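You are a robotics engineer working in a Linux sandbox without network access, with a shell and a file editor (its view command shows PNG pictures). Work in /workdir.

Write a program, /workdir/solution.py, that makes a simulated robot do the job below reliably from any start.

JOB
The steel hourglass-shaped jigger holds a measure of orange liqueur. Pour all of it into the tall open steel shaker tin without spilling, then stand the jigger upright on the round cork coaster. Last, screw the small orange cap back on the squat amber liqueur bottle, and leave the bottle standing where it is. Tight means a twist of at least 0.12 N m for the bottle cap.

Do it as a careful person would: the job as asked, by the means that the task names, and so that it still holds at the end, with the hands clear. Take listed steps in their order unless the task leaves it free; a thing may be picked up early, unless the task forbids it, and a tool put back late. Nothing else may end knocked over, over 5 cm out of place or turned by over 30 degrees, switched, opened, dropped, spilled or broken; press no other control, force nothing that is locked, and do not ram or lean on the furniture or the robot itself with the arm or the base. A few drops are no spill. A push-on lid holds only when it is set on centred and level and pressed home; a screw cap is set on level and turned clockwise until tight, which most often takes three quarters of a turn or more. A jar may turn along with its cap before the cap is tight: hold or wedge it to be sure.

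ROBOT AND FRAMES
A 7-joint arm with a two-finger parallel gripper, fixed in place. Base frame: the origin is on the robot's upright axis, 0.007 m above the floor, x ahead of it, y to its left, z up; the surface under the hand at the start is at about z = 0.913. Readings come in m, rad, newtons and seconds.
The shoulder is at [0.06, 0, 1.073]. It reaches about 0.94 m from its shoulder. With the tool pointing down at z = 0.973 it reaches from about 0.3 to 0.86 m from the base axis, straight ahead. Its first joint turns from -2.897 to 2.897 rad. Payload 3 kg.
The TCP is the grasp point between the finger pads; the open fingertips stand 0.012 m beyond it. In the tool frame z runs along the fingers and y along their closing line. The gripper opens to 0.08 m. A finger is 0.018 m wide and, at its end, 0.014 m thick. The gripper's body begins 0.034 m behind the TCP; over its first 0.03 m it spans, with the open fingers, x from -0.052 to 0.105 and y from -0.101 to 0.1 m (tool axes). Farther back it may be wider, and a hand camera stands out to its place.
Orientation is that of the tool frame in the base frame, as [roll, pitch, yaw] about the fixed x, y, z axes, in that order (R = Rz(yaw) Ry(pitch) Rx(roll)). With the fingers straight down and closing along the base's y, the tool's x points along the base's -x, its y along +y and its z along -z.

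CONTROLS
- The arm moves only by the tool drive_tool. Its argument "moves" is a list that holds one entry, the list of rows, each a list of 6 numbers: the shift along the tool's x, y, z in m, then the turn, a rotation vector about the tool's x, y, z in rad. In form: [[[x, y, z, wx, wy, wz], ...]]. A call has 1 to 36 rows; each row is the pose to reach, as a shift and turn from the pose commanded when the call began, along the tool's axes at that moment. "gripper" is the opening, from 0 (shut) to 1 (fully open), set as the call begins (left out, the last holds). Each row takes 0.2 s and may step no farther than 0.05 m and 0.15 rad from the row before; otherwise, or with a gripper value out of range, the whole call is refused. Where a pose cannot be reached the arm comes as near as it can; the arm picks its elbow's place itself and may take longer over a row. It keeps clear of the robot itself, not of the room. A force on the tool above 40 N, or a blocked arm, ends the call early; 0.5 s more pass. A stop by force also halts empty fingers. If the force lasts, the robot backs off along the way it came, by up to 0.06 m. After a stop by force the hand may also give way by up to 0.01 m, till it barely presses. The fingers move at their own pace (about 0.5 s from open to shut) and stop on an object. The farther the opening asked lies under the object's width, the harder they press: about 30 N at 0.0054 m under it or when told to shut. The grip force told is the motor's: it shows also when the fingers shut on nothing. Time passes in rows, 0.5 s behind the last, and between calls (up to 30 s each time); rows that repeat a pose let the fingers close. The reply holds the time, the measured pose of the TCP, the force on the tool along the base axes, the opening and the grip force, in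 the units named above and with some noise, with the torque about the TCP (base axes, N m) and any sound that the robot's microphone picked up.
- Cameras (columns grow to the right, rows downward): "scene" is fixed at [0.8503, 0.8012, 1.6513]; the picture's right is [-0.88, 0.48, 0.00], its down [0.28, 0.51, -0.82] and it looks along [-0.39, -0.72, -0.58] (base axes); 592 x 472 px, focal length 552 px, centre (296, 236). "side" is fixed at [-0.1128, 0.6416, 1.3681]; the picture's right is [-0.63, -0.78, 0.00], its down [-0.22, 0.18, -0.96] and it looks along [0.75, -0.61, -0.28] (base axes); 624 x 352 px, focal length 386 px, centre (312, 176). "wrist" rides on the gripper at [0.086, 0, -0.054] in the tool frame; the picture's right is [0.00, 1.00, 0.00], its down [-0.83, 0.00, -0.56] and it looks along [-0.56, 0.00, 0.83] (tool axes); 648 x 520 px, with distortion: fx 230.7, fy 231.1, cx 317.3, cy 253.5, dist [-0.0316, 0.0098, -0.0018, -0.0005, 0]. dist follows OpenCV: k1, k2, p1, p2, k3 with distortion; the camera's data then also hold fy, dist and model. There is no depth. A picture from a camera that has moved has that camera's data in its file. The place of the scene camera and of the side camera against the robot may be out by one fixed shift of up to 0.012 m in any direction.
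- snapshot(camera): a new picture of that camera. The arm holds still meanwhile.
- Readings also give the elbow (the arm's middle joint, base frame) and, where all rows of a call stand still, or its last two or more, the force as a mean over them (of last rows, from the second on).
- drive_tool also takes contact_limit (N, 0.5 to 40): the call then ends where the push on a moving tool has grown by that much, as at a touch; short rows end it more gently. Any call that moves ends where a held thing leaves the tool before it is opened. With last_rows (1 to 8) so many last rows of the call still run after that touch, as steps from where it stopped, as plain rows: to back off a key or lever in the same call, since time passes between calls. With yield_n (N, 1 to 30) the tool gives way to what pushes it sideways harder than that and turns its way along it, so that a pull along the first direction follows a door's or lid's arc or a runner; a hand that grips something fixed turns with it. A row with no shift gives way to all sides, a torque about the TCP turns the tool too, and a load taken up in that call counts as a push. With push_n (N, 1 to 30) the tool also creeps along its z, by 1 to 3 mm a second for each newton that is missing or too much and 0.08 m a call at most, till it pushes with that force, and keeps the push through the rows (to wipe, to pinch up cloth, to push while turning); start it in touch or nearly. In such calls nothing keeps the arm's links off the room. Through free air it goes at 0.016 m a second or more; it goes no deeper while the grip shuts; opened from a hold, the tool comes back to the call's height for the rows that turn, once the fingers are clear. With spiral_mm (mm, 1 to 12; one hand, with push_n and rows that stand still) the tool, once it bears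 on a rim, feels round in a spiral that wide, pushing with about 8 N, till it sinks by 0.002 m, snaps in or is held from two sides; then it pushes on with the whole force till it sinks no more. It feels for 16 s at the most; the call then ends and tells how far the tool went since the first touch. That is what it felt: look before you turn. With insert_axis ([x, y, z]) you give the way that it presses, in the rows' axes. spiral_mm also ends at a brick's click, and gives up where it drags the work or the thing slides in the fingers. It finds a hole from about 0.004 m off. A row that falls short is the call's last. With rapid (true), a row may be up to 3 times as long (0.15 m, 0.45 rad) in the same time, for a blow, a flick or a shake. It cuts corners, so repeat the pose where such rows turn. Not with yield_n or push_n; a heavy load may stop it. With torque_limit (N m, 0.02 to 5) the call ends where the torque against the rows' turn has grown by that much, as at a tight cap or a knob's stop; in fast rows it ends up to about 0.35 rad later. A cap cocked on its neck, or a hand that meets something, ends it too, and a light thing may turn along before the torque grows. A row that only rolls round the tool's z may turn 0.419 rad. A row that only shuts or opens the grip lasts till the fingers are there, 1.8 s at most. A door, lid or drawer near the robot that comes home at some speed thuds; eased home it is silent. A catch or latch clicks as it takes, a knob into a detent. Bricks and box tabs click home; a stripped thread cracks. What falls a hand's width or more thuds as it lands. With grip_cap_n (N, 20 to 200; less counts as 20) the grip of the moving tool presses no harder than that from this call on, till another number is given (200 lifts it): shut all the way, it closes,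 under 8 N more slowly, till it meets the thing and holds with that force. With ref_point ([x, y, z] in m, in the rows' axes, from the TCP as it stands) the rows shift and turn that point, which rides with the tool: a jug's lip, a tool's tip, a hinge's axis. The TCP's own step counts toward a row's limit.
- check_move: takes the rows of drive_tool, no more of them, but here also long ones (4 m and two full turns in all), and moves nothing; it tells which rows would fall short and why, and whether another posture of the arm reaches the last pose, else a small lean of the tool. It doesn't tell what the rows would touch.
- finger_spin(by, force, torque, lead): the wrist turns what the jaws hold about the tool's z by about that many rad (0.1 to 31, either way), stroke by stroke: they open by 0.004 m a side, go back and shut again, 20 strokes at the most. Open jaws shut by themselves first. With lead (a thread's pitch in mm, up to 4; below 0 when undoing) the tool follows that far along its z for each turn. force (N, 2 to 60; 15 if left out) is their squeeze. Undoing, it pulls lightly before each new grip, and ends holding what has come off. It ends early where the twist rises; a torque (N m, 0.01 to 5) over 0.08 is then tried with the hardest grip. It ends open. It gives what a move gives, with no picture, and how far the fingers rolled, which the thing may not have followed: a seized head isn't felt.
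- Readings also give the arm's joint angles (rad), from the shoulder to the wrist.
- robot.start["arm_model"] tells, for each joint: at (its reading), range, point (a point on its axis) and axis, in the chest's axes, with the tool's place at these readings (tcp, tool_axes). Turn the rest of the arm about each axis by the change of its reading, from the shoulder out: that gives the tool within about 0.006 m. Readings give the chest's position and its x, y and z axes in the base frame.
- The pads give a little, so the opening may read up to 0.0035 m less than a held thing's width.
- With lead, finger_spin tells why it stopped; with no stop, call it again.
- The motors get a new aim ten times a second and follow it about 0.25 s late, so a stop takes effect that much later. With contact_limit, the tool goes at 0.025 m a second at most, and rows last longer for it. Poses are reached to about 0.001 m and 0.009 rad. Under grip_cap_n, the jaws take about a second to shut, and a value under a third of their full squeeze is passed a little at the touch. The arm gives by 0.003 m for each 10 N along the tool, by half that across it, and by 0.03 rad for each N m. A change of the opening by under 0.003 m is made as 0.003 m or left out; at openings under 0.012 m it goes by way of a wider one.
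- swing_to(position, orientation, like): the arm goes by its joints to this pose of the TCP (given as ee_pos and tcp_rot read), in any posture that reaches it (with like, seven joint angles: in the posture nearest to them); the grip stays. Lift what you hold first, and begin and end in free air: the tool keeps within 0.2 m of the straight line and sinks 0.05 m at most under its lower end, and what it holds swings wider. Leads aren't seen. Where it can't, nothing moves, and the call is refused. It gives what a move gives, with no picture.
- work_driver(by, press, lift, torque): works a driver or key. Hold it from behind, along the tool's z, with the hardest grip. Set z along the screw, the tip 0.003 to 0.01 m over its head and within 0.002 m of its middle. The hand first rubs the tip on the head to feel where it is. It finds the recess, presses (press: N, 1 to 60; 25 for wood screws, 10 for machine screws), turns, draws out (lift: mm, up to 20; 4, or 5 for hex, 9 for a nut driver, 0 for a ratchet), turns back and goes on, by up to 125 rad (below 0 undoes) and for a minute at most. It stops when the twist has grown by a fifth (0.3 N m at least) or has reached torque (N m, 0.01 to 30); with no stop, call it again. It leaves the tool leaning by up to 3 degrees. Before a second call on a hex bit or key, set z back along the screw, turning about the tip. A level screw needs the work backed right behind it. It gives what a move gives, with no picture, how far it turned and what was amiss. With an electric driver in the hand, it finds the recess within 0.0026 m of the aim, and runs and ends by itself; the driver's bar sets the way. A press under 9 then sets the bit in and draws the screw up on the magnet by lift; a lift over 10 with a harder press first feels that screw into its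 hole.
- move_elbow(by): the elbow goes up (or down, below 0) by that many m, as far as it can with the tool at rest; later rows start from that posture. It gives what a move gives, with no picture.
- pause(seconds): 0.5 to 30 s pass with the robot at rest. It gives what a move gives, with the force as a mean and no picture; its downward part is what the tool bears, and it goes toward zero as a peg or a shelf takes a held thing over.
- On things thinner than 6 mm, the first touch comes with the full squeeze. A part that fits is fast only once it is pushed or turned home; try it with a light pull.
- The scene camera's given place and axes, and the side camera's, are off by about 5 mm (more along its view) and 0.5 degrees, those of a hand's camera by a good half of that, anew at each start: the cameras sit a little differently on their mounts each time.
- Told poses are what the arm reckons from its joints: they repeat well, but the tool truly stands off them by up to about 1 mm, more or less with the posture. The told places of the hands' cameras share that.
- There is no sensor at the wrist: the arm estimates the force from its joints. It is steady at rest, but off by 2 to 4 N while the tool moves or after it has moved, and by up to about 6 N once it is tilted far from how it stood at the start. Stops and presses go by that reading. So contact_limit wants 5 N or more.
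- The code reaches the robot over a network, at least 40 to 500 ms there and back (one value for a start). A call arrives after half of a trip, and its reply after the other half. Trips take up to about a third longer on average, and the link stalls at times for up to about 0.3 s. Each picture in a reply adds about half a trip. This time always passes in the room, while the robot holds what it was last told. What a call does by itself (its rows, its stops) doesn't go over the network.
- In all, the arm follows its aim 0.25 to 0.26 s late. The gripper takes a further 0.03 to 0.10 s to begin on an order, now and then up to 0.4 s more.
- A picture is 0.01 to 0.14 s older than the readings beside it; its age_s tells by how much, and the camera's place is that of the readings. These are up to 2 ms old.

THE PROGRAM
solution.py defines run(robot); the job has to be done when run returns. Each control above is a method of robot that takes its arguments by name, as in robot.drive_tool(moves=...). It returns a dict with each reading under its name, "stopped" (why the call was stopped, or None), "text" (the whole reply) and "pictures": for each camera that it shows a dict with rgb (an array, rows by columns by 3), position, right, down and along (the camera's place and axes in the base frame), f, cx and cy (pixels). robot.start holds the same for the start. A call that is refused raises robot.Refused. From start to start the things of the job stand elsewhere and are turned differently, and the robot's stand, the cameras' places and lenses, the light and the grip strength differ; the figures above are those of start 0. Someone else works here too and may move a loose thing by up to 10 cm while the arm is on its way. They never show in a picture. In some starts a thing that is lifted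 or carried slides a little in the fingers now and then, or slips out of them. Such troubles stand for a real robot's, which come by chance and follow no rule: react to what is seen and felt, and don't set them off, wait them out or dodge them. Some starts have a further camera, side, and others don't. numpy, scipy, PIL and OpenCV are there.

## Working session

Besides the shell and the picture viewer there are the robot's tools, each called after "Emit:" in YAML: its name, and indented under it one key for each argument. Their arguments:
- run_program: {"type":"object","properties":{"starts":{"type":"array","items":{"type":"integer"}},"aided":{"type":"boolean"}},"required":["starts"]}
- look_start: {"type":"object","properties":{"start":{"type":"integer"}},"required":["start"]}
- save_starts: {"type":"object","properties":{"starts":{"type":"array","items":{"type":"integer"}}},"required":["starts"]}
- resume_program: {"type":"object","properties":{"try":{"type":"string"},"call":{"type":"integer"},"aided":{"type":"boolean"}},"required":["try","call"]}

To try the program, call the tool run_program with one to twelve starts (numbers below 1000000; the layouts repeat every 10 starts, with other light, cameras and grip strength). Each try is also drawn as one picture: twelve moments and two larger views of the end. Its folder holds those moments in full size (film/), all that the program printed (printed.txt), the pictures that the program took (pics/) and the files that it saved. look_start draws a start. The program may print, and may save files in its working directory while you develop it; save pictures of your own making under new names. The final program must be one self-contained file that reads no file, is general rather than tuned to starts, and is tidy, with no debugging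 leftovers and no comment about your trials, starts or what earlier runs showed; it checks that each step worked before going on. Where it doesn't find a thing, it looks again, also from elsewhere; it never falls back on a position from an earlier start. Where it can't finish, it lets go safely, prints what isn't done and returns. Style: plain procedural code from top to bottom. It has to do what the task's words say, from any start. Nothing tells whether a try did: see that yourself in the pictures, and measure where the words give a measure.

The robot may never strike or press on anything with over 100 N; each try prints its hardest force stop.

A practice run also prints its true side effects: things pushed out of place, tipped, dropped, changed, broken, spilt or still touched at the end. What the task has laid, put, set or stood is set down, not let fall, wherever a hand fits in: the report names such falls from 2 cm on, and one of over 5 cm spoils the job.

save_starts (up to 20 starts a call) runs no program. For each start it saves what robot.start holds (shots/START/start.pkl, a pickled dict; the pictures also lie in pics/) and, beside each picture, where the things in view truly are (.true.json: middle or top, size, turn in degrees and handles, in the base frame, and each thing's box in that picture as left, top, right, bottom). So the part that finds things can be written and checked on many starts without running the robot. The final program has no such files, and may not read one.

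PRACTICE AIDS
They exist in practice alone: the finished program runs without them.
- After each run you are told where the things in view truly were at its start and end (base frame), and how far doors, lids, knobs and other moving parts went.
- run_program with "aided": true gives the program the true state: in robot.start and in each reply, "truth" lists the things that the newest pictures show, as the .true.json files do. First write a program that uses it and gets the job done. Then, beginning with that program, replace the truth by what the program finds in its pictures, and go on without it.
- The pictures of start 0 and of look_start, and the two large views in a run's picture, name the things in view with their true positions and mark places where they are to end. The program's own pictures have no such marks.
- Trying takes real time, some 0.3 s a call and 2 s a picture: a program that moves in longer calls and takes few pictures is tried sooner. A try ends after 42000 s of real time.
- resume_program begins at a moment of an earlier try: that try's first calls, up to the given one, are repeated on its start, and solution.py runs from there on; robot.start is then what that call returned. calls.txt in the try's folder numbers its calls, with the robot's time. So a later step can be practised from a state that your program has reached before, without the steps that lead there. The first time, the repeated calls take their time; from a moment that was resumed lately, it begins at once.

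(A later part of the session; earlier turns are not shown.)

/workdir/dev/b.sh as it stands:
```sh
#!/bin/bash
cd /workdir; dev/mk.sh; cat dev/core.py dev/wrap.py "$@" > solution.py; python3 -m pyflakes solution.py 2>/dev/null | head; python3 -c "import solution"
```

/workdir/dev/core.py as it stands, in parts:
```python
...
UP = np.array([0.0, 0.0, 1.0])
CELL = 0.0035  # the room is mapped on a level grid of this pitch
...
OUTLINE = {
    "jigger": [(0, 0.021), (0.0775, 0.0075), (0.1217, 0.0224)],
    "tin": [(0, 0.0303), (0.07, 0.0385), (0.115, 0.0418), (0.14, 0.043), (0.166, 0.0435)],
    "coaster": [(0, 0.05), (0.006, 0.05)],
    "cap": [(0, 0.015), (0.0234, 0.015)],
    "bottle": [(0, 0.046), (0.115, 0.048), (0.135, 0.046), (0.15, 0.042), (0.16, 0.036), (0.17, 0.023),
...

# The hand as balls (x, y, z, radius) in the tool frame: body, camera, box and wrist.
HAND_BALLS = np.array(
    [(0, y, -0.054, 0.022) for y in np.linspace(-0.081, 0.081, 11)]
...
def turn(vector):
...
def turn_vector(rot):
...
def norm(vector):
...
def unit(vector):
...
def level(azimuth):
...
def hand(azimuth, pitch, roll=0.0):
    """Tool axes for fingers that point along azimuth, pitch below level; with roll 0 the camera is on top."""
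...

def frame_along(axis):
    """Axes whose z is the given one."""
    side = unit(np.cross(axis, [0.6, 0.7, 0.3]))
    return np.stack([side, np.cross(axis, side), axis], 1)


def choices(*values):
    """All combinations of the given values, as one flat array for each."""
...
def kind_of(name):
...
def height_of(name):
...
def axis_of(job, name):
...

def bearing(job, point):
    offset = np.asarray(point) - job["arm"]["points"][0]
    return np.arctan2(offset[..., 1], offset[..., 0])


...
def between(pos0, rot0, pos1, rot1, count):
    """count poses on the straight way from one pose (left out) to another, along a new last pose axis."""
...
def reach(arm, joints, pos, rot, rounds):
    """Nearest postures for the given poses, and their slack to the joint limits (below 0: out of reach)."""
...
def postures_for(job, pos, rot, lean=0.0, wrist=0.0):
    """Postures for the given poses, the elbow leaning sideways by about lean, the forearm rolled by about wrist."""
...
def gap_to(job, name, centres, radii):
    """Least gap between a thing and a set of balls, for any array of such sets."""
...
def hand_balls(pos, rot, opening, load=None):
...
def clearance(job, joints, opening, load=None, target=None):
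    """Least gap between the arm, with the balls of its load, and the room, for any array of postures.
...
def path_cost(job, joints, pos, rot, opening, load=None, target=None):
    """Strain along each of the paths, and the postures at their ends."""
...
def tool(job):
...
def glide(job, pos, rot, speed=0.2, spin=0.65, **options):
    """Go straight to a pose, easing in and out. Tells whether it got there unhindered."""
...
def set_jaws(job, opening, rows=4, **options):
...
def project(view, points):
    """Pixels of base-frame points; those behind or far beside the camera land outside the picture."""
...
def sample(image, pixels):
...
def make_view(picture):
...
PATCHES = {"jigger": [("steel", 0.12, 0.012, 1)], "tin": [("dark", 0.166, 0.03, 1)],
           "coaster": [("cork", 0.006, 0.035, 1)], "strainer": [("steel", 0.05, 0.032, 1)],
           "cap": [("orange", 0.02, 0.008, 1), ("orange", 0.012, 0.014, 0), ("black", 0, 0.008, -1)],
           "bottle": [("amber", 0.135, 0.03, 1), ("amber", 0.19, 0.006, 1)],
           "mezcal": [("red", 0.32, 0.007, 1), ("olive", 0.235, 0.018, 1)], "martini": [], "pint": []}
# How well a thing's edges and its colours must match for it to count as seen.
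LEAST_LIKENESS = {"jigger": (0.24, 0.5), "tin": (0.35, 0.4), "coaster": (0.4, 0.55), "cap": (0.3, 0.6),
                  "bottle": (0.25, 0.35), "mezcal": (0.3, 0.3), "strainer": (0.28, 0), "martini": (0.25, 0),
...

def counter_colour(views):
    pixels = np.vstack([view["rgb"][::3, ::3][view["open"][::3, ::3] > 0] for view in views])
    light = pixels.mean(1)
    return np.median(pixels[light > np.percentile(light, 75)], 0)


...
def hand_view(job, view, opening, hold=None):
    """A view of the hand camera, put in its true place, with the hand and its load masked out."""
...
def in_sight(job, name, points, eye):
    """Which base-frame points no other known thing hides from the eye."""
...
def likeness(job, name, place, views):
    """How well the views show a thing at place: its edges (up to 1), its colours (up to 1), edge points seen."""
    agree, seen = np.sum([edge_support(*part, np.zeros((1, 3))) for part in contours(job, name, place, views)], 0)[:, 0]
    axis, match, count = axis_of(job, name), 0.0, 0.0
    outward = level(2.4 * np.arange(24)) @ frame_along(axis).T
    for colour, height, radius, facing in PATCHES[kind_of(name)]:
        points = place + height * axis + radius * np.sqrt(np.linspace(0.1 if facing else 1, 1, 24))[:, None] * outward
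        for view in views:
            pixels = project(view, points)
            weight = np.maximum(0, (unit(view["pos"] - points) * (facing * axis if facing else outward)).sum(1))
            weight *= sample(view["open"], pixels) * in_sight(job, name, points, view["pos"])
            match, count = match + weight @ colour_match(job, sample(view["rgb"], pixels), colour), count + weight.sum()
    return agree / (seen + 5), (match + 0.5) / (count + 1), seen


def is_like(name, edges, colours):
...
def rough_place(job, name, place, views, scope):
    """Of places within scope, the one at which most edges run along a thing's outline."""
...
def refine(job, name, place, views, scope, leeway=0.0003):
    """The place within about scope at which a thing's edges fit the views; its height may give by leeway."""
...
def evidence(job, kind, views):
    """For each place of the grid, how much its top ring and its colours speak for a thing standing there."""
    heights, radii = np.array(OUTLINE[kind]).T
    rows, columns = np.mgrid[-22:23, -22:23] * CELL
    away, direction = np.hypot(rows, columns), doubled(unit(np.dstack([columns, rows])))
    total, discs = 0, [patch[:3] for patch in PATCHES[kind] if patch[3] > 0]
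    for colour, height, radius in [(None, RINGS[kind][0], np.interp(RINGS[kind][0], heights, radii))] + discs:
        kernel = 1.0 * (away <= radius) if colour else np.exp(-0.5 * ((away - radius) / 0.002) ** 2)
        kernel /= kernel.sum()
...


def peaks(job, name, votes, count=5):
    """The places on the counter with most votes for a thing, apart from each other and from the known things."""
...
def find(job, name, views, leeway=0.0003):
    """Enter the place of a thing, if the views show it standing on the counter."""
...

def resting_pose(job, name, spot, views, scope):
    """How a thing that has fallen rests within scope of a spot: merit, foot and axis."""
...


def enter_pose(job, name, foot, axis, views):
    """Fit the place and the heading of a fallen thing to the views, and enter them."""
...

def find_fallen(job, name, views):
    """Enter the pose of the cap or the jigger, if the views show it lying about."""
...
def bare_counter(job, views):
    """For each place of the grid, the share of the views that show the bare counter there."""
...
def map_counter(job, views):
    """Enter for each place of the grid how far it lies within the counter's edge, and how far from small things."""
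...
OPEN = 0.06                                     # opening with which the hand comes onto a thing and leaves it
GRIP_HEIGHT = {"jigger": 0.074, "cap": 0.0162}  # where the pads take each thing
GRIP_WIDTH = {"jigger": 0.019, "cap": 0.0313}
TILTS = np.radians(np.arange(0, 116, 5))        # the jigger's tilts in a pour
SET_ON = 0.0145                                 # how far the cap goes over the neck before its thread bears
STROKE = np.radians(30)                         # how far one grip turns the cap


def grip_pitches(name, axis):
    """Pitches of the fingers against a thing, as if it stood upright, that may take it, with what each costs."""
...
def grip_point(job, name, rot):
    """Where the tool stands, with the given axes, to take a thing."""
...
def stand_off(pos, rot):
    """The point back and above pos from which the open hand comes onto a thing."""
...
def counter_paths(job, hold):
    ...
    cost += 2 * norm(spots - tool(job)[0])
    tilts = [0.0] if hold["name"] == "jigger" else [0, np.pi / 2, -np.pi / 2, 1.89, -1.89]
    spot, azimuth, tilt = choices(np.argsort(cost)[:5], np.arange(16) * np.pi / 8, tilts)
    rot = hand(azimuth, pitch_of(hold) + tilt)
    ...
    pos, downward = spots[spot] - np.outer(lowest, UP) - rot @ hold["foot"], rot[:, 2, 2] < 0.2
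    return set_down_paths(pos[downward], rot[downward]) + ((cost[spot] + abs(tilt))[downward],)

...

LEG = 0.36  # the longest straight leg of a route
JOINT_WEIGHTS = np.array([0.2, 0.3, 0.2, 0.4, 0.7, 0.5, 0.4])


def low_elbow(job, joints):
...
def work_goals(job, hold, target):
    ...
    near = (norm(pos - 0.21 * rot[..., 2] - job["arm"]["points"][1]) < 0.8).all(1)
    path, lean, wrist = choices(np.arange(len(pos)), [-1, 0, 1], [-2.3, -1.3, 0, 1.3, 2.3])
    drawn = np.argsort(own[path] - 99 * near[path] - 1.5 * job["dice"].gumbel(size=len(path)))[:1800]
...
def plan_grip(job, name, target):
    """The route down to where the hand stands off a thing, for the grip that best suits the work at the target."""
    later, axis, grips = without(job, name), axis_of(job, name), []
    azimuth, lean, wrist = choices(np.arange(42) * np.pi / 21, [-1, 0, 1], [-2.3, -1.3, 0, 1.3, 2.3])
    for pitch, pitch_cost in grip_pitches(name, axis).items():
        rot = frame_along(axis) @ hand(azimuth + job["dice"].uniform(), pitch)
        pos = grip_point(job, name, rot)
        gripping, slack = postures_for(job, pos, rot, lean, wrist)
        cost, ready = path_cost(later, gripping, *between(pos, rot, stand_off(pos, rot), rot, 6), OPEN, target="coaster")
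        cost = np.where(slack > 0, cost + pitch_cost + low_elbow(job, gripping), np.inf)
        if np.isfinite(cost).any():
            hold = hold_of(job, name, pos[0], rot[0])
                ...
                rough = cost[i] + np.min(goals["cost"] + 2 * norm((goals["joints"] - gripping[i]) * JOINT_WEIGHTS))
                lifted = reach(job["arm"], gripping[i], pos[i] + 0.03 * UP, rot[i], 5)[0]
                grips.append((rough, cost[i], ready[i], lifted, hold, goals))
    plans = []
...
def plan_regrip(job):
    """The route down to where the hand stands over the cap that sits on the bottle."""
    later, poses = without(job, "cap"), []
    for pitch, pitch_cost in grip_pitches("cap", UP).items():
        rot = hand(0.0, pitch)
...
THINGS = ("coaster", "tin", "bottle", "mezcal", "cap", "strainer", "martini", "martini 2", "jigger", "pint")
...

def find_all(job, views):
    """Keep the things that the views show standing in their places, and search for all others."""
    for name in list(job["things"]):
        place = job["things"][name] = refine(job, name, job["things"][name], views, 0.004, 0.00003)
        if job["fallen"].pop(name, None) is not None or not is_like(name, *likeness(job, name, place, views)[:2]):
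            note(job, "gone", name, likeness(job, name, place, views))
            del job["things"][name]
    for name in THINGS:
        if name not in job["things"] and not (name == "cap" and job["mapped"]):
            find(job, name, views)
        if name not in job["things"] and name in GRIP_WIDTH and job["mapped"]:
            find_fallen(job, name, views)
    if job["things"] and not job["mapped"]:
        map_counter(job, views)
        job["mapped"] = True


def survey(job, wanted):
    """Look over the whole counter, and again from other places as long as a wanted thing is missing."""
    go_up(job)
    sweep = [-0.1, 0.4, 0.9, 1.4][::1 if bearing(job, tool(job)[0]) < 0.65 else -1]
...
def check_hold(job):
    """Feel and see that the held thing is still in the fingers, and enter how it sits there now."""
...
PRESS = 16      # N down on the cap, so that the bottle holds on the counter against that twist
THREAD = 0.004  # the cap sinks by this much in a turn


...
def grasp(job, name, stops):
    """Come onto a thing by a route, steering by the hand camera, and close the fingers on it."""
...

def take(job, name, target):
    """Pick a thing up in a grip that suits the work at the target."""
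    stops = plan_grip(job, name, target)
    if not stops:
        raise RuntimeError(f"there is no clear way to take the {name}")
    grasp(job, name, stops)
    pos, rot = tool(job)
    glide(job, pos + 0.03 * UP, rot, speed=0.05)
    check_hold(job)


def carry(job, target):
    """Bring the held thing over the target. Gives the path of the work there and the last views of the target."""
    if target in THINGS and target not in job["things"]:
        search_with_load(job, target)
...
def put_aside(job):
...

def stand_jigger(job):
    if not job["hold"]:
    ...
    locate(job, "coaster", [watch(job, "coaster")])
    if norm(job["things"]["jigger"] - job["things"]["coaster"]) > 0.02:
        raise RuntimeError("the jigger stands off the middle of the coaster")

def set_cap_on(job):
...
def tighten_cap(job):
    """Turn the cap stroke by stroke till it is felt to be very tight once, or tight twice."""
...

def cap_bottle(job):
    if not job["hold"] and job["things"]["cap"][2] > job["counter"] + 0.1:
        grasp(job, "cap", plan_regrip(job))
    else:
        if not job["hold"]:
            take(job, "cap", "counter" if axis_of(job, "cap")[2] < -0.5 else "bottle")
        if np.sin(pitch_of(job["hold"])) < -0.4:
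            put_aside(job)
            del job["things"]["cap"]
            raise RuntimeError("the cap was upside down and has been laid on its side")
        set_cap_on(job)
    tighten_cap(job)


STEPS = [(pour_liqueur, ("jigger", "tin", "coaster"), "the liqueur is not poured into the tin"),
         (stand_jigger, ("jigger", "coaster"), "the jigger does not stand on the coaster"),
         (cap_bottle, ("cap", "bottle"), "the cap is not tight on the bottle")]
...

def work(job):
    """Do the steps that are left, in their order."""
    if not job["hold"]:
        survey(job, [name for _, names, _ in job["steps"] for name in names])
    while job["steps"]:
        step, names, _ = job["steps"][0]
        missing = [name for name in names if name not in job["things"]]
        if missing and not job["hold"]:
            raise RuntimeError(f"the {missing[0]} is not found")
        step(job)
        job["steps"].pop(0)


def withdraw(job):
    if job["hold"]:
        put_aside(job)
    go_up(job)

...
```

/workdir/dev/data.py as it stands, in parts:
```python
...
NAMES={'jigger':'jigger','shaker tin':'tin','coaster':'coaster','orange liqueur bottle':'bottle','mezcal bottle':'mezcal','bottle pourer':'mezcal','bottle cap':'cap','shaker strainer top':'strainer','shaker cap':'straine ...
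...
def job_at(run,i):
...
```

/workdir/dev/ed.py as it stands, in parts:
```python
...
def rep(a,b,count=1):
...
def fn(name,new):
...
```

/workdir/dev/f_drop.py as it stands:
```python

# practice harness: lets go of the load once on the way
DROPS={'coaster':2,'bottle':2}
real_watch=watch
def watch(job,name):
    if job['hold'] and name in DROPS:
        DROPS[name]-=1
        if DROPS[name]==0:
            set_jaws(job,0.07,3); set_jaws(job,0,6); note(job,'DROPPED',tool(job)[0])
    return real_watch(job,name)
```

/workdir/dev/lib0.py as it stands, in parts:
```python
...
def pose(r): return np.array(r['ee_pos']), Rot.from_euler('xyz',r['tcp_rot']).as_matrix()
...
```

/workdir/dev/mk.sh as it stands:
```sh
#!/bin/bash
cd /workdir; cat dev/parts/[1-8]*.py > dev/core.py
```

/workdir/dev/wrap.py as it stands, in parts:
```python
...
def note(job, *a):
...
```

View /tmp/v.png

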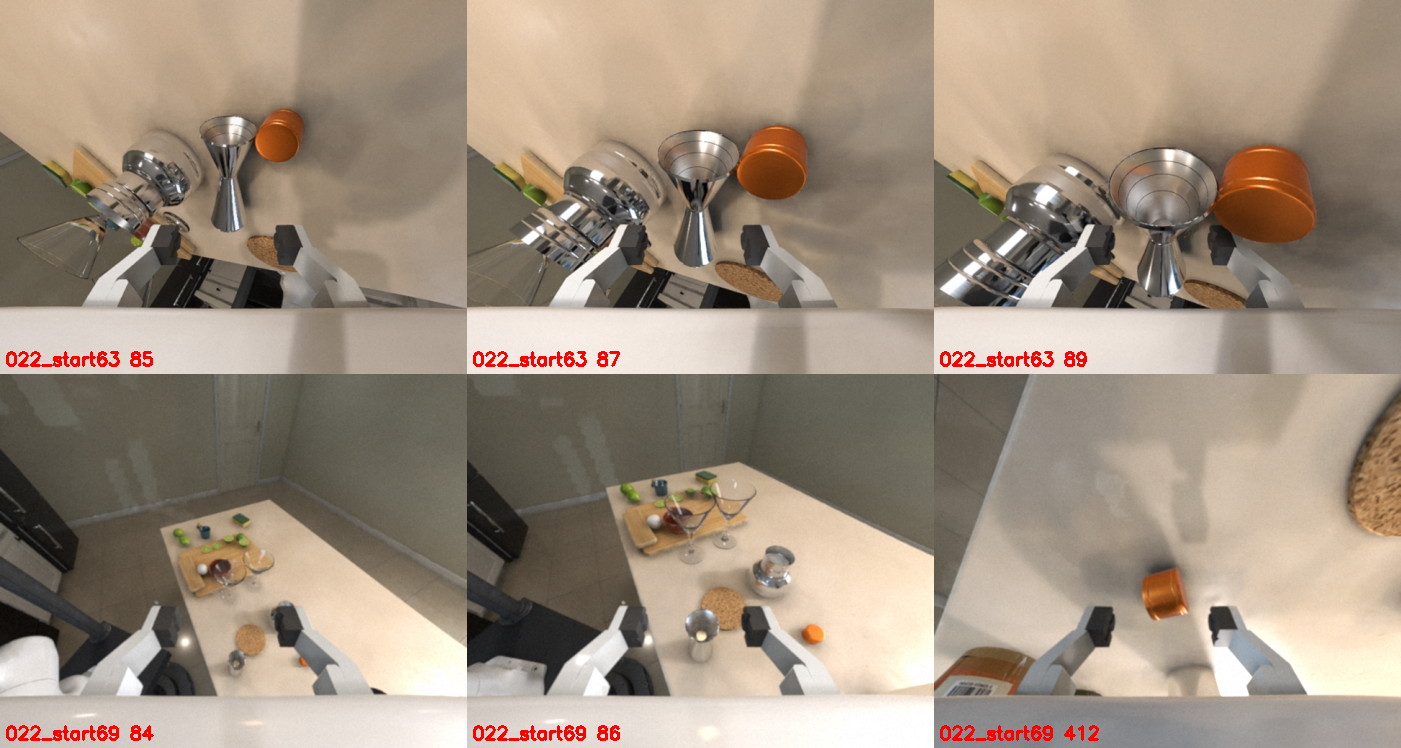

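```bash
cd /workdir/dev; export OMP_NUM_THREADS=1 OPENBLAS_NUM_THREADS=1; cat > /tmp/t.py <<'EOF'
from data import *
from core import *
job,LOG=job_at('../runs/022_start63',89)
print({k:v.round(3) for k,v in job['things'].items()})
print([(t['name'],t.get('centre'),t.get('size')) for l in LOG[80:90] for t in l[2].get('truth',[]) if 'shaker' in t['name']][:3])
c,r=hand_balls(*tool(job),.06)
for n in job['things']: print(n,gap_to(job,n,c,r).round(4),end='; ')
print()
# how often things are missing or off in the first surveys
for run in sorted(glob.glob('../runs/01[789]_*')+glob.glob('../runs/022_*')):
    LOG,NOTES=pickle.load(open(run+'/log.pkl','rb')); k=min(j for j,l in enumerate(LOG) if l[3] and l[3]['things']); S=LOG[k][3]['things']
    T={}
    for l in LOG[:k]:
        for t in l[2].get('truth',[]):
            n={'martini glass':'martini',**NAMES}.get(t['name'])
            if n: T[(n,tuple(np.round(t.get('centre',t.get('top'))[:2],2)))]=np.array(t.get('centre',t.get('top'))[:2])
    miss=sorted({n for (n,_),p in T.items() if not any(kind_of(m)==n and norm(q[:2]-p)<.006 for m,q in S.items())}); false=[(m,q[:2].round(2)) for m,q in S.items() if not any(kind_of(m)==n and norm(q[:2]-p)<.006 for (n,_),p in T.items())]
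    if miss or false: print(run[8:],'miss',miss,'false',false)
EOF
PYTHONPATH=. python3 /tmp/t.py
```

```text
Traceback (most recent call last):
  File "/tmp/t.py", line 2, in <module>
    from core import *
  File "/workdir/dev/core.py", line 7, in <module>
    import cv2
ModuleNotFoundError: No module named 'cv2'
```

```bash
cd /workdir/dev; export OMP_NUM_THREADS=1 OPENBLAS_NUM_THREADS=1; echo $PYTHONPATH; cp /tmp/t.py t_miss.py; python3 t_miss.py
```

```text
{'coaster': array([0.467, 0.212, 0.913]), 'tin': array([0.854, 0.293, 0.912]), 'bottle': array([ 0.737, -0.058,  0.913]), 'mezcal': array([0.868, 0.018, 0.914]), 'cap': array([0.677, 0.277, 0.913]), 'strainer': array([0.586, 0.398, 0.913]), 'martini': array([0.379, 0.425, 0.913]), 'martini 2': array([0.455, 0.512, 0.913]), 'pint': array([1.141, 0.013, 0.914]), 'jigger': array([0.554, 0.298, 0.938])}
[('shaker tin', [0.853, 0.293, 0.997], [0.087, 0.087, 0.166]), ('shaker tin', [0.853, 0.293, 0.997], [0.087, 0.087, 0.166]), ('shaker tin', [0.853, 0.293, 0.997], [0.087, 0.087, 0.166])]
coaster 0.1099; tin 0.0551; bottle 0.1417; mezcal 0.1452; cap 0.015; strainer 0.0107; martini 0.131; martini 2 0.131; pint 0.145; jigger 0.0178; 
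017_start60 miss [] false [('cap', array([0.68, 0.32])), ('pint', array([1.14, 0.03]))]
017_start61 miss [] false [('cap', array([0.49, 0.64])), ('strainer', array([0.5 , 0.78])), ('martini', array([0.49, 0.95])), ('martini 2', array([0.37, 0.94]))]
017_start62 miss [] false [('cap', array([0.71, 0.38]))]
017_start63 miss [] false [('cap', array([0.68, 0.29])), ('pint', array([1.14, 0.01]))]
017_start64 miss [] false [('cap', array([0.69, 0.39])), ('martini 2', array([0.47, 0.61])), ('pint', array([0.9 , 0.05]))]
017_start65 miss [] false [('cap', array([0.68, 0.35]))]
017_start66 miss [] false [('cap', array([0.71, 0.39])), ('strainer', array([0.61, 0.48])), ('pint', array([0.09, 0.29]))]
017_start67 miss [] false [('cap', array([0.58, 0.49])), ('strainer', array([0.59, 0.63])), ('martini', array([0.46, 0.79])), ('martini 2', array([0.58, 0.8 ]))]
017_start68 miss [] false [('cap', array([0.67, 0.39]))]
017_start69 miss [] false [('cap', array([0.64, 0.32])), ('pint', array([1.11, 0.04]))]
018_start60 miss [] false [('cap', array([0.68, 0.32])), ('pint', array([1.14, 0.03]))]
018_start61 miss [] false [('cap', array([0.49, 0.64])), ('strainer', array([0.5 , 0.78])), ('martini', array([0.49, 0.95])), ('martini 2', array([0.37, 0.94]))]
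018_start62 miss [] false [('cap', array([0.71, 0.38])), ('pint', array([1.17, 0.1 ]))]
018_start63 miss [] false [('cap', array([0.68, 0.29])), ('pint', array([1.14, 0.01]))]
018_start64 miss [] false [('cap', array([0.69, 0.39])), ('martini 2', array([0.47, 0.61])), ('pint', array([1.16, 0.12]))]
018_start68 miss [] false [('cap', array([0.67, 0.39])), ('pint', array([1.16, 0.15]))]
019_start19 miss [] false [('cap', array([0.64, 0.32])), ('pint', array([1.11, 0.05]))]
019_start3 miss [] false [('cap', array([0.68, 0.29])), ('pint', array([1.14, 0.01]))]
019_start65 miss [] false [('cap', array([0.68, 0.35])), ('pint', array([1.15, 0.07]))]
019_start66 miss [] false [('cap', array([0.71, 0.39])), ('pint', array([1.2 , 0.15]))]
019_start67 miss [] false [('cap', array([0.58, 0.49])), ('strainer', array([0.59, 0.63])), ('martini', array([0.46, 0.79])), ('martini 2', array([0.58, 0.8 ]))]
019_start69 miss [] false [('cap', array([0.64, 0.32])), ('pint', array([1.11, 0.04]))]
022_start60 miss [] false [('cap', array([0.68, 0.32])), ('pint', array([1.13, 0.03]))]
022_start61 miss [] false [('cap', array([0.49, 0.64])), ('strainer', array([0.5 , 0.78])), ('martini', array([0.49, 0.95])), ('martini 2', array([0.37, 0.94]))]
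022_start63 miss [] false [('cap', array([0.68, 0.29])), ('pint', array([1.14, 0.01]))]
022_start65 miss [] false [('cap', array([0.68, 0.35])), ('pint', array([1.15, 0.07]))]
022_start66 miss [] false [('cap', array([0.71, 0.39])), ('strainer', array([0.61, 0.48])), ('pint', array([1.2 , 0.15]))]
022_start69 miss [] false [('cap', array([0.64, 0.32])), ('pint', array([1.11, 0.04]))]
```

```bash
cd /workdir/dev; export OMP_NUM_THREADS=1 OPENBLAS_NUM_THREADS=1; cat > t_rest.py <<'EOF'
from data import *
from core import *
import core
CASES=[('022_start61',197,[.25,.389],'inv'),('022_start61',253,[.39,.56],'lie'),('022_start61',288,[.39,.56],'lie'),('022_start65',168,[.442,.462],'lie'),('022_start69',195,[.67,.12],'inv'),('022_start69',244,[.568,.196],'inv'),('022_start69',301,[.557,.187],'lie'),('022_start69',402,[.56,.183],'lie'),('022_start69',20,[.642,.32],'up'),('022_start60',19,[.677,.315],'up'),('018_start62',20,[.71,.38],'up'),('022_start61',110,[.49,.647],'up')]
def load(run,i):
    job,LOG=job_at('../runs/'+run,i+8); pics=[l[2]['pictures']['wrist'] for l in LOG[:i] if l[0]=='snapshot'][-8:]
    core.note=lambda *a:None
    return job,[hand_view(job,make_view(p),.08) for p in pics]
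if __name__=='__main__':
  rows=[]
  for run,i,xy,kind in CASES:
    job,views=load(run,i); P=np.r_[xy,job['counter']+.013]; row=[]
    for v in views:
        f=frame_along(unit(v['pos']-P)); g=np.mgrid[-.03:.03:100j,-.03:.03:100j].T@f[:,:2].T+P
        row.append(sample(v['rgb'],project(v,g))[...,::-1]*255)
    rows.append(np.hstack(row))
  cv2.imwrite('/tmp/v.png',np.hstack([np.vstack(rows[:6]),np.vstack(rows[6:])]))
EOF
python3 t_rest.py
```

```text
[ WARN:0@6.791] global loadsave.cpp:1063 imwrite_ Unsupported depth image for selected encoder is fallbacked to CV_8U.
```

View /tmp/v.png

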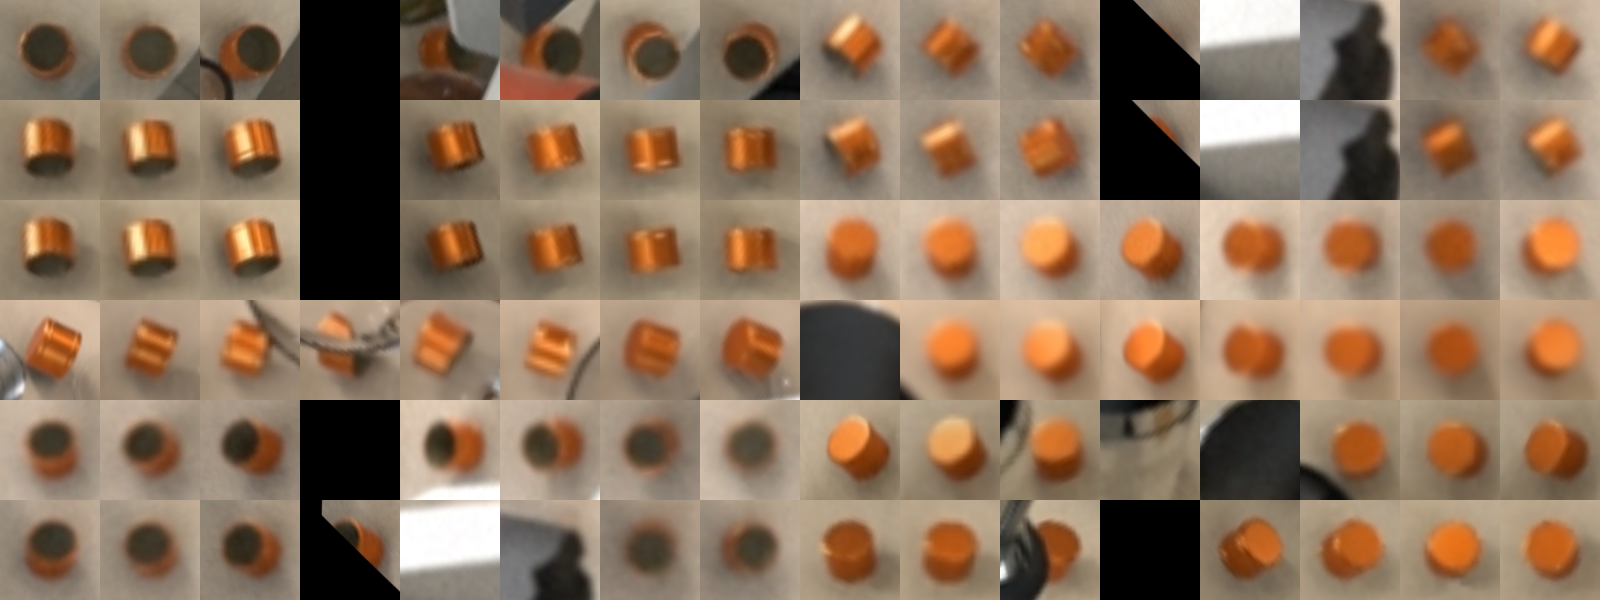

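```bash
cd /workdir/dev; export OMP_NUM_THREADS=1 OPENBLAS_NUM_THREADS=1; cat > t_rest2.py <<'EOF'
from t_rest import *
def cap_scores(job, middle, views):
    axes = np.array([UP, -UP, *level(np.arange(36) * np.pi / 18)]); scores=np.zeros(len(axes)); n=0
    (_, radius), (top, _) = OUTLINE["cap"]
    for view in views:
        plane = frame_along(unit(view["pos"] - middle))[:, :2]
        pixels = project(view, middle + 0.0005 * np.mgrid[-60:61, -60:61].T @ plane.T)
        if sample(view["open"], pixels).mean() < 0.9 or not in_sight(job, "cap", middle[None], view["pos"])[0]: continue
        rgb = sample(view["rgb"], pixels)
        red, green, blue = np.moveaxis(np.log(rgb / np.median(rgb, (0, 1)) + 0.04), -1, 0)
        seen = np.dstack([np.clip((red - blue) / SAT, 0, 1), np.clip(-red / 0.9, 0, 1)]).astype(np.float32); n+=1
        for i, axis in enumerate(axes):
            ring = radius * level(np.arange(24) * np.pi / 12) @ frame_along(axis).T
            mouth, lid = (np.int32(((ring + end * top * axis) @ plane / 0.0005 + 48) * 16) for end in (-0.5, 0.5))
            model = np.zeros((97, 97, 2), np.float32)
            cv2.fillConvexPoly(model, cv2.convexHull(np.vstack([mouth, lid])), (1, 0), shift=4)
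            if axis @ (view["pos"] - middle) < 0: cv2.fillConvexPoly(model, mouth, (0, 1), shift=4)
            scores[i] += cv2.matchTemplate(seen, cv2.GaussianBlur(model, (0, 0), BL), cv2.TM_CCOEFF_NORMED).max()
    return axes,scores/n
for SAT,BL in((1.0,2.5),(0.7,2.5),(1.4,3.5)):
  print(SAT,BL)
  for run,i,xy,kind in CASES:
    job,views=load(run,i); A,S=cap_scores(job,np.r_[xy,job['counter']+.013],views); b=2+np.argmax(S[2:])
    print(run,i,kind,'up %.3f inv %.3f lie %.3f opp %.3f perp %.3f'%(S[0],S[1],S[b],S[2+(b+16)%36],max(S[2+(b+7)%36],S[2+(b+25)%36])),(b-2)*10)
EOF
python3 t_rest2.py
```

```text
1.0 2.5
022_start61 197 inv up 0.425 inv 0.782 lie 0.390 opp 0.310 perp 0.350 10
022_start61 253 lie up 0.774 inv 0.166 lie 0.911 opp 0.824 perp 0.773 40
022_start61 288 lie up 0.767 inv 0.166 lie 0.906 opp 0.818 perp 0.767 40
022_start65 168 lie up 0.834 inv 0.256 lie 0.897 opp 0.853 perp 0.820 340
022_start69 195 inv up 0.514 inv 0.813 lie 0.503 opp 0.316 perp 0.461 150
022_start69 244 inv up 0.480 inv 0.823 lie 0.454 opp 0.378 perp 0.432 240
022_start69 301 lie up 0.851 inv 0.184 lie 0.925 opp 0.863 perp 0.820 90
022_start69 402 lie up 0.864 inv 0.210 lie 0.924 opp 0.853 perp 0.832 110
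022_start69 20 up up 0.921 inv 0.276 lie 0.900 opp 0.796 perp 0.865 220
022_start60 19 up up 0.917 inv 0.288 lie 0.902 opp 0.756 perp 0.862 180
018_start62 20 up up 0.884 inv 0.303 lie 0.871 opp 0.670 perp 0.854 140
022_start61 110 up up 0.887 inv 0.287 lie 0.870 opp 0.677 perp 0.854 220
0.7 2.5
022_start61 197 inv up 0.521 inv 0.756 lie 0.461 opp 0.388 perp 0.421 10
022_start61 253 lie up 0.813 inv 0.193 lie 0.910 opp 0.853 perp 0.808 40
022_start61 288 lie up 0.805 inv 0.189 lie 0.903 opp 0.846 perp 0.800 40
022_start65 168 lie up 0.874 inv 0.264 lie 0.924 opp 0.873 perp 0.855 340
022_start69 195 inv up 0.608 inv 0.781 lie 0.591 opp 0.416 perp 0.556 170
022_start69 244 inv up 0.585 inv 0.789 lie 0.536 opp 0.450 perp 0.519 230
022_start69 301 lie up 0.890 inv 0.201 lie 0.938 opp 0.884 perp 0.846 90
022_start69 402 lie up 0.903 inv 0.220 lie 0.944 opp 0.872 perp 0.859 110
022_start69 20 up up 0.953 inv 0.275 lie 0.912 opp 0.777 perp 0.868 220
022_start60 19 up up 0.951 inv 0.287 lie 0.922 opp 0.749 perp 0.857 180
018_start62 20 up up 0.920 inv 0.301 lie 0.893 opp 0.644 perp 0.844 170
022_start61 110 up up 0.907 inv 0.288 lie 0.877 opp 0.655 perp 0.848 220
1.4 3.5
022_start61 197 inv up 0.331 inv 0.799 lie 0.322 opp 0.232 perp 0.286 10
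022_start61 253 lie up 0.735 inv 0.156 lie 0.903 opp 0.783 perp 0.738 40
022_start61 288 lie up 0.727 inv 0.160 lie 0.899 opp 0.778 perp 0.731 40
022_start65 168 lie up 0.795 inv 0.244 lie 0.859 opp 0.840 perp 0.787 350
022_start69 195 inv up 0.424 inv 0.839 lie 0.421 opp 0.261 perp 0.409 130
022_start69 244 inv up 0.381 inv 0.852 lie 0.374 opp 0.315 perp 0.344 240
022_start69 301 lie up 0.819 inv 0.161 lie 0.912 opp 0.839 perp 0.799 90
022_start69 402 lie up 0.834 inv 0.186 lie 0.907 opp 0.833 perp 0.813 110
022_start69 20 up up 0.890 inv 0.265 lie 0.882 opp 0.813 perp 0.860 230
022_start60 19 up up 0.886 inv 0.280 lie 0.877 opp 0.822 perp 0.858 230
018_start62 20 up up 0.842 inv 0.300 lie 0.838 opp 0.653 perp 0.826 140
022_start61 110 up up 0.858 inv 0.279 lie 0.856 opp 0.729 perp 0.853 210
```

```bash
cd /workdir/dev; export OMP_NUM_THREADS=1 OPENBLAS_NUM_THREADS=1
cat > p.py <<'EOF'
from ed import *
fn('frame_along','''
def frame_along(axis):
    """Axes whose z is the given one, and whose x points down if z is level."""
    side = unit(np.cross(axis, [0.001, 0.0007, -1]))
    return np.stack([np.cross(side, axis), side, axis], 1)
''')
rep('''def counter_colour(views):''','''def patches_of(job, name):
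    """A thing's patches of colour. The empty jigger has none: it mirrors the room."""
    return [] if name == "jigger" and not job["full"] else PATCHES[kind_of(name)]


def counter_colour(views):''')
rep('in PATCHES[kind_of(name)]:','in patches_of(job, name):')
rep('for patch in PATCHES[kind] if','for patch in patches_of(job, kind) if')
rep('"jigger": (0.24, 0.5)','"jigger": (0.24, 0.48)')
fn('resting_pose','''
def cap_pose(job, middle, views):
    """Whether the cap, with its middle about there, stands or lies: how well the best pose matches, and its axis."""
    axes, (top, radius) = np.array([UP, -UP, *level(np.arange(36) * np.pi / 18)]), OUTLINE["cap"][-1]
    matches, count = np.zeros(len(axes)), 0.2
    for view in views:
        plane = frame_along(unit(view["pos"] - middle))[:, :2]
        pixels = project(view, middle + 0.0005 * np.mgrid[-62:63, -62:63].T @ plane.T)
        if sample(view["open"], pixels).mean() < 0.9 or not in_sight(job, "cap", middle[None], view["pos"])[0]:
            continue
        rgb, count = sample(view["rgb"], pixels), count + 1
        red, _, blue = np.moveaxis(np.log(rgb / (np.median(rgb, (0, 1)) + 0.001) + 0.04), -1, 0)
        orange_and_dark = np.clip(np.dstack([(red - blue) / 0.7, -red / 0.9]), 0, 1).astype(np.float32)
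        for i, axis in enumerate(axes):
            ring = radius * level(np.arange(24) * np.pi / 12) @ frame_along(axis).T
            mouth, lid = (np.int32(16 * ((ring + end * top * axis) @ plane / 0.0005 + 48)) for end in (-0.5, 0.5))
            model = np.zeros((97, 97, 2), np.float32)
            cv2.fillConvexPoly(model, cv2.convexHull(np.vstack([mouth, lid])), (1, 0), shift=4)
            if axis @ (view["pos"] - middle) < 0:
                cv2.fillConvexPoly(model, mouth, (0, 1), shift=4)
            matches[i] += cv2.matchTemplate(orange_and_dark, cv2.GaussianBlur(model, (0, 0), 2.5), cv2.TM_CCOEFF_NORMED).max()
    return matches.max() / count, axes[np.argmax(matches)]
''')
fn('find_fallen','''
def newly_covered(job, views, size):
    """For each place of the grid, how much of the counter round it was bare at first and is not now."""
    return ndimage.gaussian_filter((job["bare"] - bare_counter(job, views)) * (job["edge"] > 0), size / CELL)


def find_cap(job, views):
    """Enter the pose of the cap, if the views show it on the bottle or anywhere on the counter."""
    if "bottle" in job["things"] and likeness(job, "cap", cap_seat(job), views)[1] > 0.55:
        job["things"]["cap"] = cap_seat(job)
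        return
    votes = (evidence(job, "cap", views) + newly_covered(job, views, 0.01)) * (job["edge"] * job["clutter"] > 0)
    middles = [spot + 0.013 * UP for spot in peaks(job, "cap", votes, 8)]
    poses = [cap_pose(job, middle, views) + (middle,) for middle in middles]
    note(job, "rest", "cap", poses, likeness(job, "cap", cap_seat(job), views))
    match, axis, middle = max(poses, key=lambda pose: pose[0])
    if match > 0.62:
        enter_pose(job, "cap", resting_foot(job, "cap", middle, axis, views, 0.008), axis, views)


def find_jigger(job, views):
    """Enter the pose of the jigger, if the views show it standing or lying anywhere on the counter."""
    poses = [(refine(job, "jigger", spot, views, 0.012), UP) for spot in peaks(job, "jigger", evidence(job, "jigger", views))]
    for spot in peaks(job, "jigger", newly_covered(job, views, 0.025), 3):
        poses += [(resting_foot(job, "jigger", spot, axis, views, 0.035), axis) for axis in level(np.arange(48) * np.pi / 24)]
    matches = [likeness(dict(job, fallen={"jigger": axis}), "jigger", foot, views)[0] for foot, axis in poses]
    note(job, "rest", "jigger", [(matches[i], poses[i]) for i in np.argsort(matches)[::-1][:4]])
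    if max(matches) > 0.25:
        enter_pose(job, "jigger", *poses[np.argmax(matches)], views)
''')
rep('''def enter_pose(''','''def resting_foot(job, name, spot, axis, views, scope):
    """The foot of a thing that rests on the counter with the given axis, its middle within scope of a spot."""
    half, radius = height_of(name) / 2, OUTLINE[name][0][1] + 0.0007
    foot = np.r_[spot[:2], job["counter"] + (half if axis[2] else radius)] - half * axis
    return rough_place(dict(job, fallen={name: axis}), name, foot, views, scope)


def enter_pose(''')
rep('''SET_ON = 0.0145                                 # how far the cap goes over the neck before its thread bears
STROKE = np.radians(30)                         # how far one grip turns the cap
''','')
rep('''THREAD = 0.004  # the cap sinks by this much in a turn
''','')
rep('''
# The hand as balls''','''SET_ON = 0.0145          # how far the cap goes over the neck before its thread bears
THREAD = 0.004           # the cap sinks by this much in a turn
STROKE = np.radians(30)  # how far one grip turns the cap

# The hand as balls''')
rep('''def bearing(job, point):''','''def cap_seat(job):
    """The place of the cap on the bottle after the strokes made so far."""
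    return job["things"]["bottle"] + (height_of("bottle") - SET_ON - THREAD * job["strokes"] * STROKE / (2 * np.pi)) * UP


def bearing(job, point):''')
fn('find_all','''
def find_all(job, views):
    """Keep the things that the views show standing in their places, and search for all others."""
    for name in list(job["things"]):
        place = job["things"][name] = refine(job, name, job["things"][name], views, 0.004, 0.00003)
        if name == "cap" or name in job["fallen"] or not is_like(name, *likeness(job, name, place, views)[:2]):
            note(job, "gone", name, likeness(job, name, place, views))
            forget(job, name)
    for name in THINGS:
        handled = job["mapped"] and (name == "cap" or name == "jigger" and not job["full"])
        if name not in job["things"] and not handled:
            find(job, name, views)
    if job["mapped"] and job["things"]:
        if "jigger" not in job["things"]:
            find_jigger(job, views)
        find_cap(job, views)
    elif job["things"]:
        map_counter(job, views)
        job["mapped"] = True
''')
rep('''def find_all(job, views):''','''def forget(job, name):
    del job["things"][name]
    job["fallen"].pop(name, None)


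def find_all(job, views):''')
rep('''            del job["things"][name]
            job["fallen"].pop(name, None)
''','''            forget(job, name)
''')
rep('''    del job["things"][name]
    job["fallen"].pop(name, None)
    check_hold(job)''','''    forget(job, name)
    check_hold(job)''')
fn('grip_pitches','''
def grip_pitches(name, axis, target):
    """Pitches of the fingers against a thing, as if it stood upright, that suit a target, with what each costs."""
    if target == "counter":
        return dict.fromkeys(np.arange(-11, 13) * np.pi / 12, 0.0)
    if name == "jigger":
        return {0.1: 0.0, 0.22: 0.3, 0.35: 0.7, 0.48: 1.0}
    if axis[2] > 0.5:
        return {1.57: 0.0, 1.36: 0.5, 1.78: 0.5, 1.15: 1.0, 1.95: 1.0, 0.95: 1.5, 0.82: 2.0}
    return {0.6: 0.0, 0.35: 0.2, 0.1: 0.5, 2.55: 0.3, 2.8: 0.6}
''')
rep('grip_pitches("cap", UP)','grip_pitches("cap", UP, "bottle")')
rep('''    tilts = [0.0] if hold["name"] == "jigger" else [0, np.pi / 2, -np.pi / 2, 1.89, -1.89]
''','''    tilts = np.radians([0, 90, -90, 108, -108, 180][:1 if job["full"] else 3 if hold["name"] == "jigger" else 6])
''')
rep('(cost[spot] + abs(tilt))[downward]','(cost[spot] + 3 * abs(tilt))[downward]')
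rep('''    azimuth, lean, wrist = choices(np.arange(42) * np.pi / 21, [-1, 0, 1], [-2.3, -1.3, 0, 1.3, 2.3])
    for pitch, pitch_cost in grip_pitches(name, axis).items():
        rot = frame_along(axis) @ hand(azimuth + job["dice"].uniform(), pitch)
        pos = grip_point(job, name, rot)
        gripping, slack = postures_for(job, pos, rot, lean, wrist)
        cost, ready = path_cost(later, gripping, *between(pos, rot, stand_off(pos, rot), rot, 6), OPEN, target="coaster")
        cost = np.where(slack > 0, cost + pitch_cost + low_elbow(job, gripping), np.inf)
''','''    sides = np.arange(42) * np.pi / 21 + job["dice"].uniform() if abs(axis[2]) > 0.5 else np.linspace(-0.2, 0.2, 7)
    side, lean, wrist = choices(sides, LEANS, WRISTS)
    tips = np.stack(choices([-0.009, 0.009], [-OPEN / 2 - 0.014, OPEN / 2 + 0.014], [0.0115]), 1)
    for pitch, pitch_cost in grip_pitches(name, axis, target).items():
        rot = frame_along(axis) @ hand(side, pitch)
        pos = grip_point(job, name, rot)
        gripping, slack = postures_for(job, pos, rot, lean, wrist)
        lifted = reach(job["arm"], gripping, pos + LIFT * UP, rot, 3)[0]
        fits = (slack > 0) & (pos[:, 2] + (rot[:, 2] @ tips.T).min(1) > job["counter"])
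        fits &= clearance(later, lifted, GRIP_WIDTH[name]) > 0.002
        cost, ready = path_cost(later, gripping, *between(pos, rot, stand_off(pos, rot), rot, 6), OPEN, target="coaster")
        cost = np.where(fits, cost + pitch_cost + low_elbow(job, gripping), np.inf)
''')
rep('''                lifted = reach(job["arm"], gripping[i], pos[i] + 0.03 * UP, rot[i], 5)[0]
                grips.append((rough, cost[i], ready[i], lifted, hold, goals))''','''                grips.append((rough, cost[i], ready[i], lifted[i], hold, goals))''')
rep('choices(np.arange(len(pos)), [-1, 0, 1], [-2.3, -1.3, 0, 1.3, 2.3])','choices(np.arange(len(pos)), LEANS, WRISTS)')
rep('''LEG = 0.36  # the longest straight leg of a route
''','''LEG = 0.36                          # the longest straight leg of a route
LEANS = (-1, 0, 1)                  # sideways leans of the elbow, and
WRISTS = (-2.3, -1.3, 0, 1.3, 2.3)  # rolls of the forearm, from which postures are sought
''')
rep('''GRIP_HEIGHT = {''','''LIFT = 0.03                                     # a thing that is taken is first raised straight by this much
GRIP_HEIGHT = {''')
fn('take','''
def take(job, name, target):
    """Pick a thing up in a grip that suits the work at the target. If none does, put it down handier first."""
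    stops = plan_grip(job, name, target)
    makeshift = stops is None and plan_grip(job, name, "counter")
    if not (stops or makeshift):
        raise RuntimeError(f"there is no clear way to take the {name}")
    grasp(job, name, stops or makeshift)
    lift(job)
    if makeshift:
        put_aside(job)
        forget(job, name)
        raise RuntimeError(f"the {name} lay awkwardly and has been put down anew")
''')
rep('''def take(job, name, target):''','''def lift(job):
    pos, rot = tool(job)
    glide(job, pos + LIFT * UP, rot, speed=0.05)
    check_hold(job)


def take(job, name, target):''')
fn('cap_bottle','''
def cap_bottle(job):
    if not job["hold"] and job["things"]["cap"][2] > job["counter"] + 0.1:
        grasp(job, "cap", plan_regrip(job))
        if not job["strokes"]:
            lift(job)
    elif not job["hold"]:
        job["strokes"] = 0
        take(job, "cap", "bottle")
    if not job["strokes"]:
        set_cap_on(job)
    tighten_cap(job)
''')
EOF
python3 p.py; ./b.sh dev/f_drop.py
cat > t_rest3.py <<'EOF'
from t_rest import *
import multiprocessing as mp
C=[c for c in CASES if c[1]>30]+[('022_start63',172,0,'neck'),('022_start66',120,0,'floor'),('022_start66',170,0,'floor'),('022_start60',77,0,'jl'),('022_start61',79,0,'jl'),('022_start63',78,0,'jl'),('022_start65',81,0,'js'),('022_start69',79,0,'js')]
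def one(c):
    run,i,xy,kind=c; job,views=load(run,i); N=[]; core.note=lambda j,*a:N.append(a); t=time.time()
    if kind[0]=='j': forget(job,'jigger')
    find_all(job,views); o=f'{run[4:]} {i} {kind} {xy} {time.time()-t:.0f}s'
    for n in ('cap','jigger') if kind[0]=='j' else ('cap',): o+=f" {n} {(job['things'][n]+height_of(n)/2*axis_of(job,n)) if n in job['things'] else None} {axis_of(job,n).round(1)}"
    for a in N:
        if a[0]=='rest': o+=f" {a[1]}:{np.round(sorted([p[0] for p in a[2]])[::-1][:3],2)}"+(f" neck {a[3][1]:.2f}" if a[1]=='cap' else '')
        if a[0]=='gone' and a[1]!='cap': o+=f" GONE {a[1]} {np.round(a[2],2)}"
    return o
for o in mp.Pool(2).imap(one,C): print(o)
EOF
python3 t_rest3.py
```

```text
start61 197 inv [0.25, 0.389] 5s cap [0.249 0.388 0.937] [ 0.  0. -1.] cap:[0.73 0.56 0.51] neck 0.01
start61 253 lie [0.39, 0.56] 5s cap [0.389 0.56  0.94 ] [0.7 0.7 0. ] cap:[0.88 0.56 0.53] neck 0.01
start61 288 lie [0.39, 0.56] 5s cap [0.389 0.56  0.94 ] [0.7 0.7 0. ] cap:[0.87 0.56 0.53] neck 0.01
start65 168 lie [0.442, 0.462] 5s cap [0.442 0.462 0.926] [ 1.  -0.3  0. ] cap:[0.88 0.56 0.51] neck 0.24
start69 195 inv [0.67, 0.12] 5s cap [0.671 0.122 0.921] [ 0.  0. -1.] cap:[0.75 0.55 0.42] neck 0.08
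start69 244 inv [0.568, 0.196] 5s cap [0.568 0.197 0.921] [ 0.  0. -1.] cap:[0.76 0.59 0.32] neck 0.09
start69 301 lie [0.557, 0.187] 5s cap [0.558 0.188 0.924] [0. 1. 0.] cap:[0.9  0.57 0.55] neck 0.08
start69 402 lie [0.56, 0.183] 5s cap [0.56  0.184 0.924] [-0.3  0.9  0. ] cap:[0.91 0.55 0.55] neck 0.09
start61 110 up [0.49, 0.647] 22s cap [0.489 0.648 0.936] [0. 0. 1.] GONE jigger [   0.49    0.5  1054.46] jigger:[0.46 0.46 0.46] cap:[0.89 0.43 0.4 ] neck 0.01
start63 172 neck 0 1s cap [ 0.737 -0.059  1.129] [0. 0. 1.]
start66 120 floor 0 4s cap None [0. 0. 1.] cap:[0.54 0.24 0.13] neck 0.13
start66 170 floor 0 4s cap None [0. 0. 1.] cap:[0.54 0.22 0.19] neck 0.12
start60 77 jl 0 21s cap [0.675 0.316 0.93 ] [0. 0. 1.] jigger [0.535 0.258 0.941] [1. 0. 0.] jigger:[0.43 0.43 0.43] cap:[0.91 0.37 0.27] neck 0.12
start61 79 jl 0 22s cap [0.493 0.644 0.937] [-0.5  0.9  0. ] jigger [0.465 0.607 0.948] [1.  0.1 0. ] jigger:[0.45 0.45 0.42] cap:[0.74 0.49 0.4 ] neck 0.01
start63 78 jl 0 22s cap [0.677 0.276 0.924] [0. 0. 1.] jigger [0.615 0.306 0.933] [1.  0.1 0. ] jigger:[0.44 0.44 0.44] cap:[0.85 0.56 0.21] neck 0.12
start65 81 js 0 22s cap [0.683 0.346 0.922] [0. 0. 1.] jigger [0.442 0.239 0.97 ] [0. 0. 1.] jigger:[0.54 0.22 0.16] cap:[0.96 0.56 0.52] neck 0.24
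start69 79 js 0 21s cap [0.642 0.322 0.92 ] [0. 0. 1.] jigger [0.445 0.229 0.971] [0. 0. 1.] jigger:[0.43 0.15 0.15] cap:[0.93 0.59 0.51] neck 0.09
```

```bash
cd /workdir/dev; export OMP_NUM_THREADS=1 OPENBLAS_NUM_THREADS=1
cat > p.py <<'EOF'
from ed import *
rep('if match > 0.62:','if match > 0.65:')
fn('work','''
def work(job):
    """Do the steps that are left, in their order."""
    surveyed = False
    while job["steps"]:
        if not job["hold"] and (job["fallen"] or not surveyed):
            survey(job, [name for _, names, _ in job["steps"] for name in names])
            surveyed = True
        if STEPS[1] not in job["steps"] and not on_coaster(job):
            job["steps"].insert(int(bool(job["hold"])), STEPS[1])
        step, names, _ = job["steps"][0]
        missing = [name for name in names if name not in job["things"]]
        if missing and not job["hold"]:
            raise RuntimeError(f"the {missing[0]} is not found")
        step(job)
        job["steps"].pop(0)
''')
rep('''    if norm(job["things"]["jigger"] - job["things"]["coaster"]) > 0.02:
''','''    if not on_coaster(job):
''')
rep('''def stand_jigger(job):''','''def on_coaster(job):
    places = [job["things"][name] for name in ("jigger", "coaster") if name in job["things"] and name not in job["fallen"]]
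    return len(places) == 2 and norm(places[0] - places[1]) < 0.022


def stand_jigger(job):''')
EOF
python3 p.py
cat > f_drop.py <<'EOF'

# practice harness: lets go of the load once on the way
DROPS={}
real_travel=travel; real_carry=carry; NOW=[None]
def carry(job,target):
    if not DROPS:
        g=np.random.default_rng(int(job['counter']*1e7)+SALT); DROPS.update(coaster=g.uniform(.05,.3),bottle=g.uniform(.05,.3))
    NOW[0]=target
    try: return real_carry(job,target)
    finally: NOW[0]=None
def travel(job,pos,rot):
    t=NOW[0]
    if job['hold'] and DROPS.get(t,0)>0:
        p,R=tool(job); d=norm(pos-p)
        if d>DROPS[t]:
            s=DROPS[t]/d; DROPS[t]=0; real_travel(job,p+s*(pos-p),R@turn(s*turn_vector(R.T@rot)))
            set_jaws(job,0.07,3); set_jaws(job,0,6); note(job,'DROPPED',tool(job)[0]); raise RuntimeError('practice drop')
        DROPS[t]-=d
    return real_travel(job,pos,rot)
SALT=0
EOF
./b.sh dev/f_drop.py
```

```text
(no output)
```

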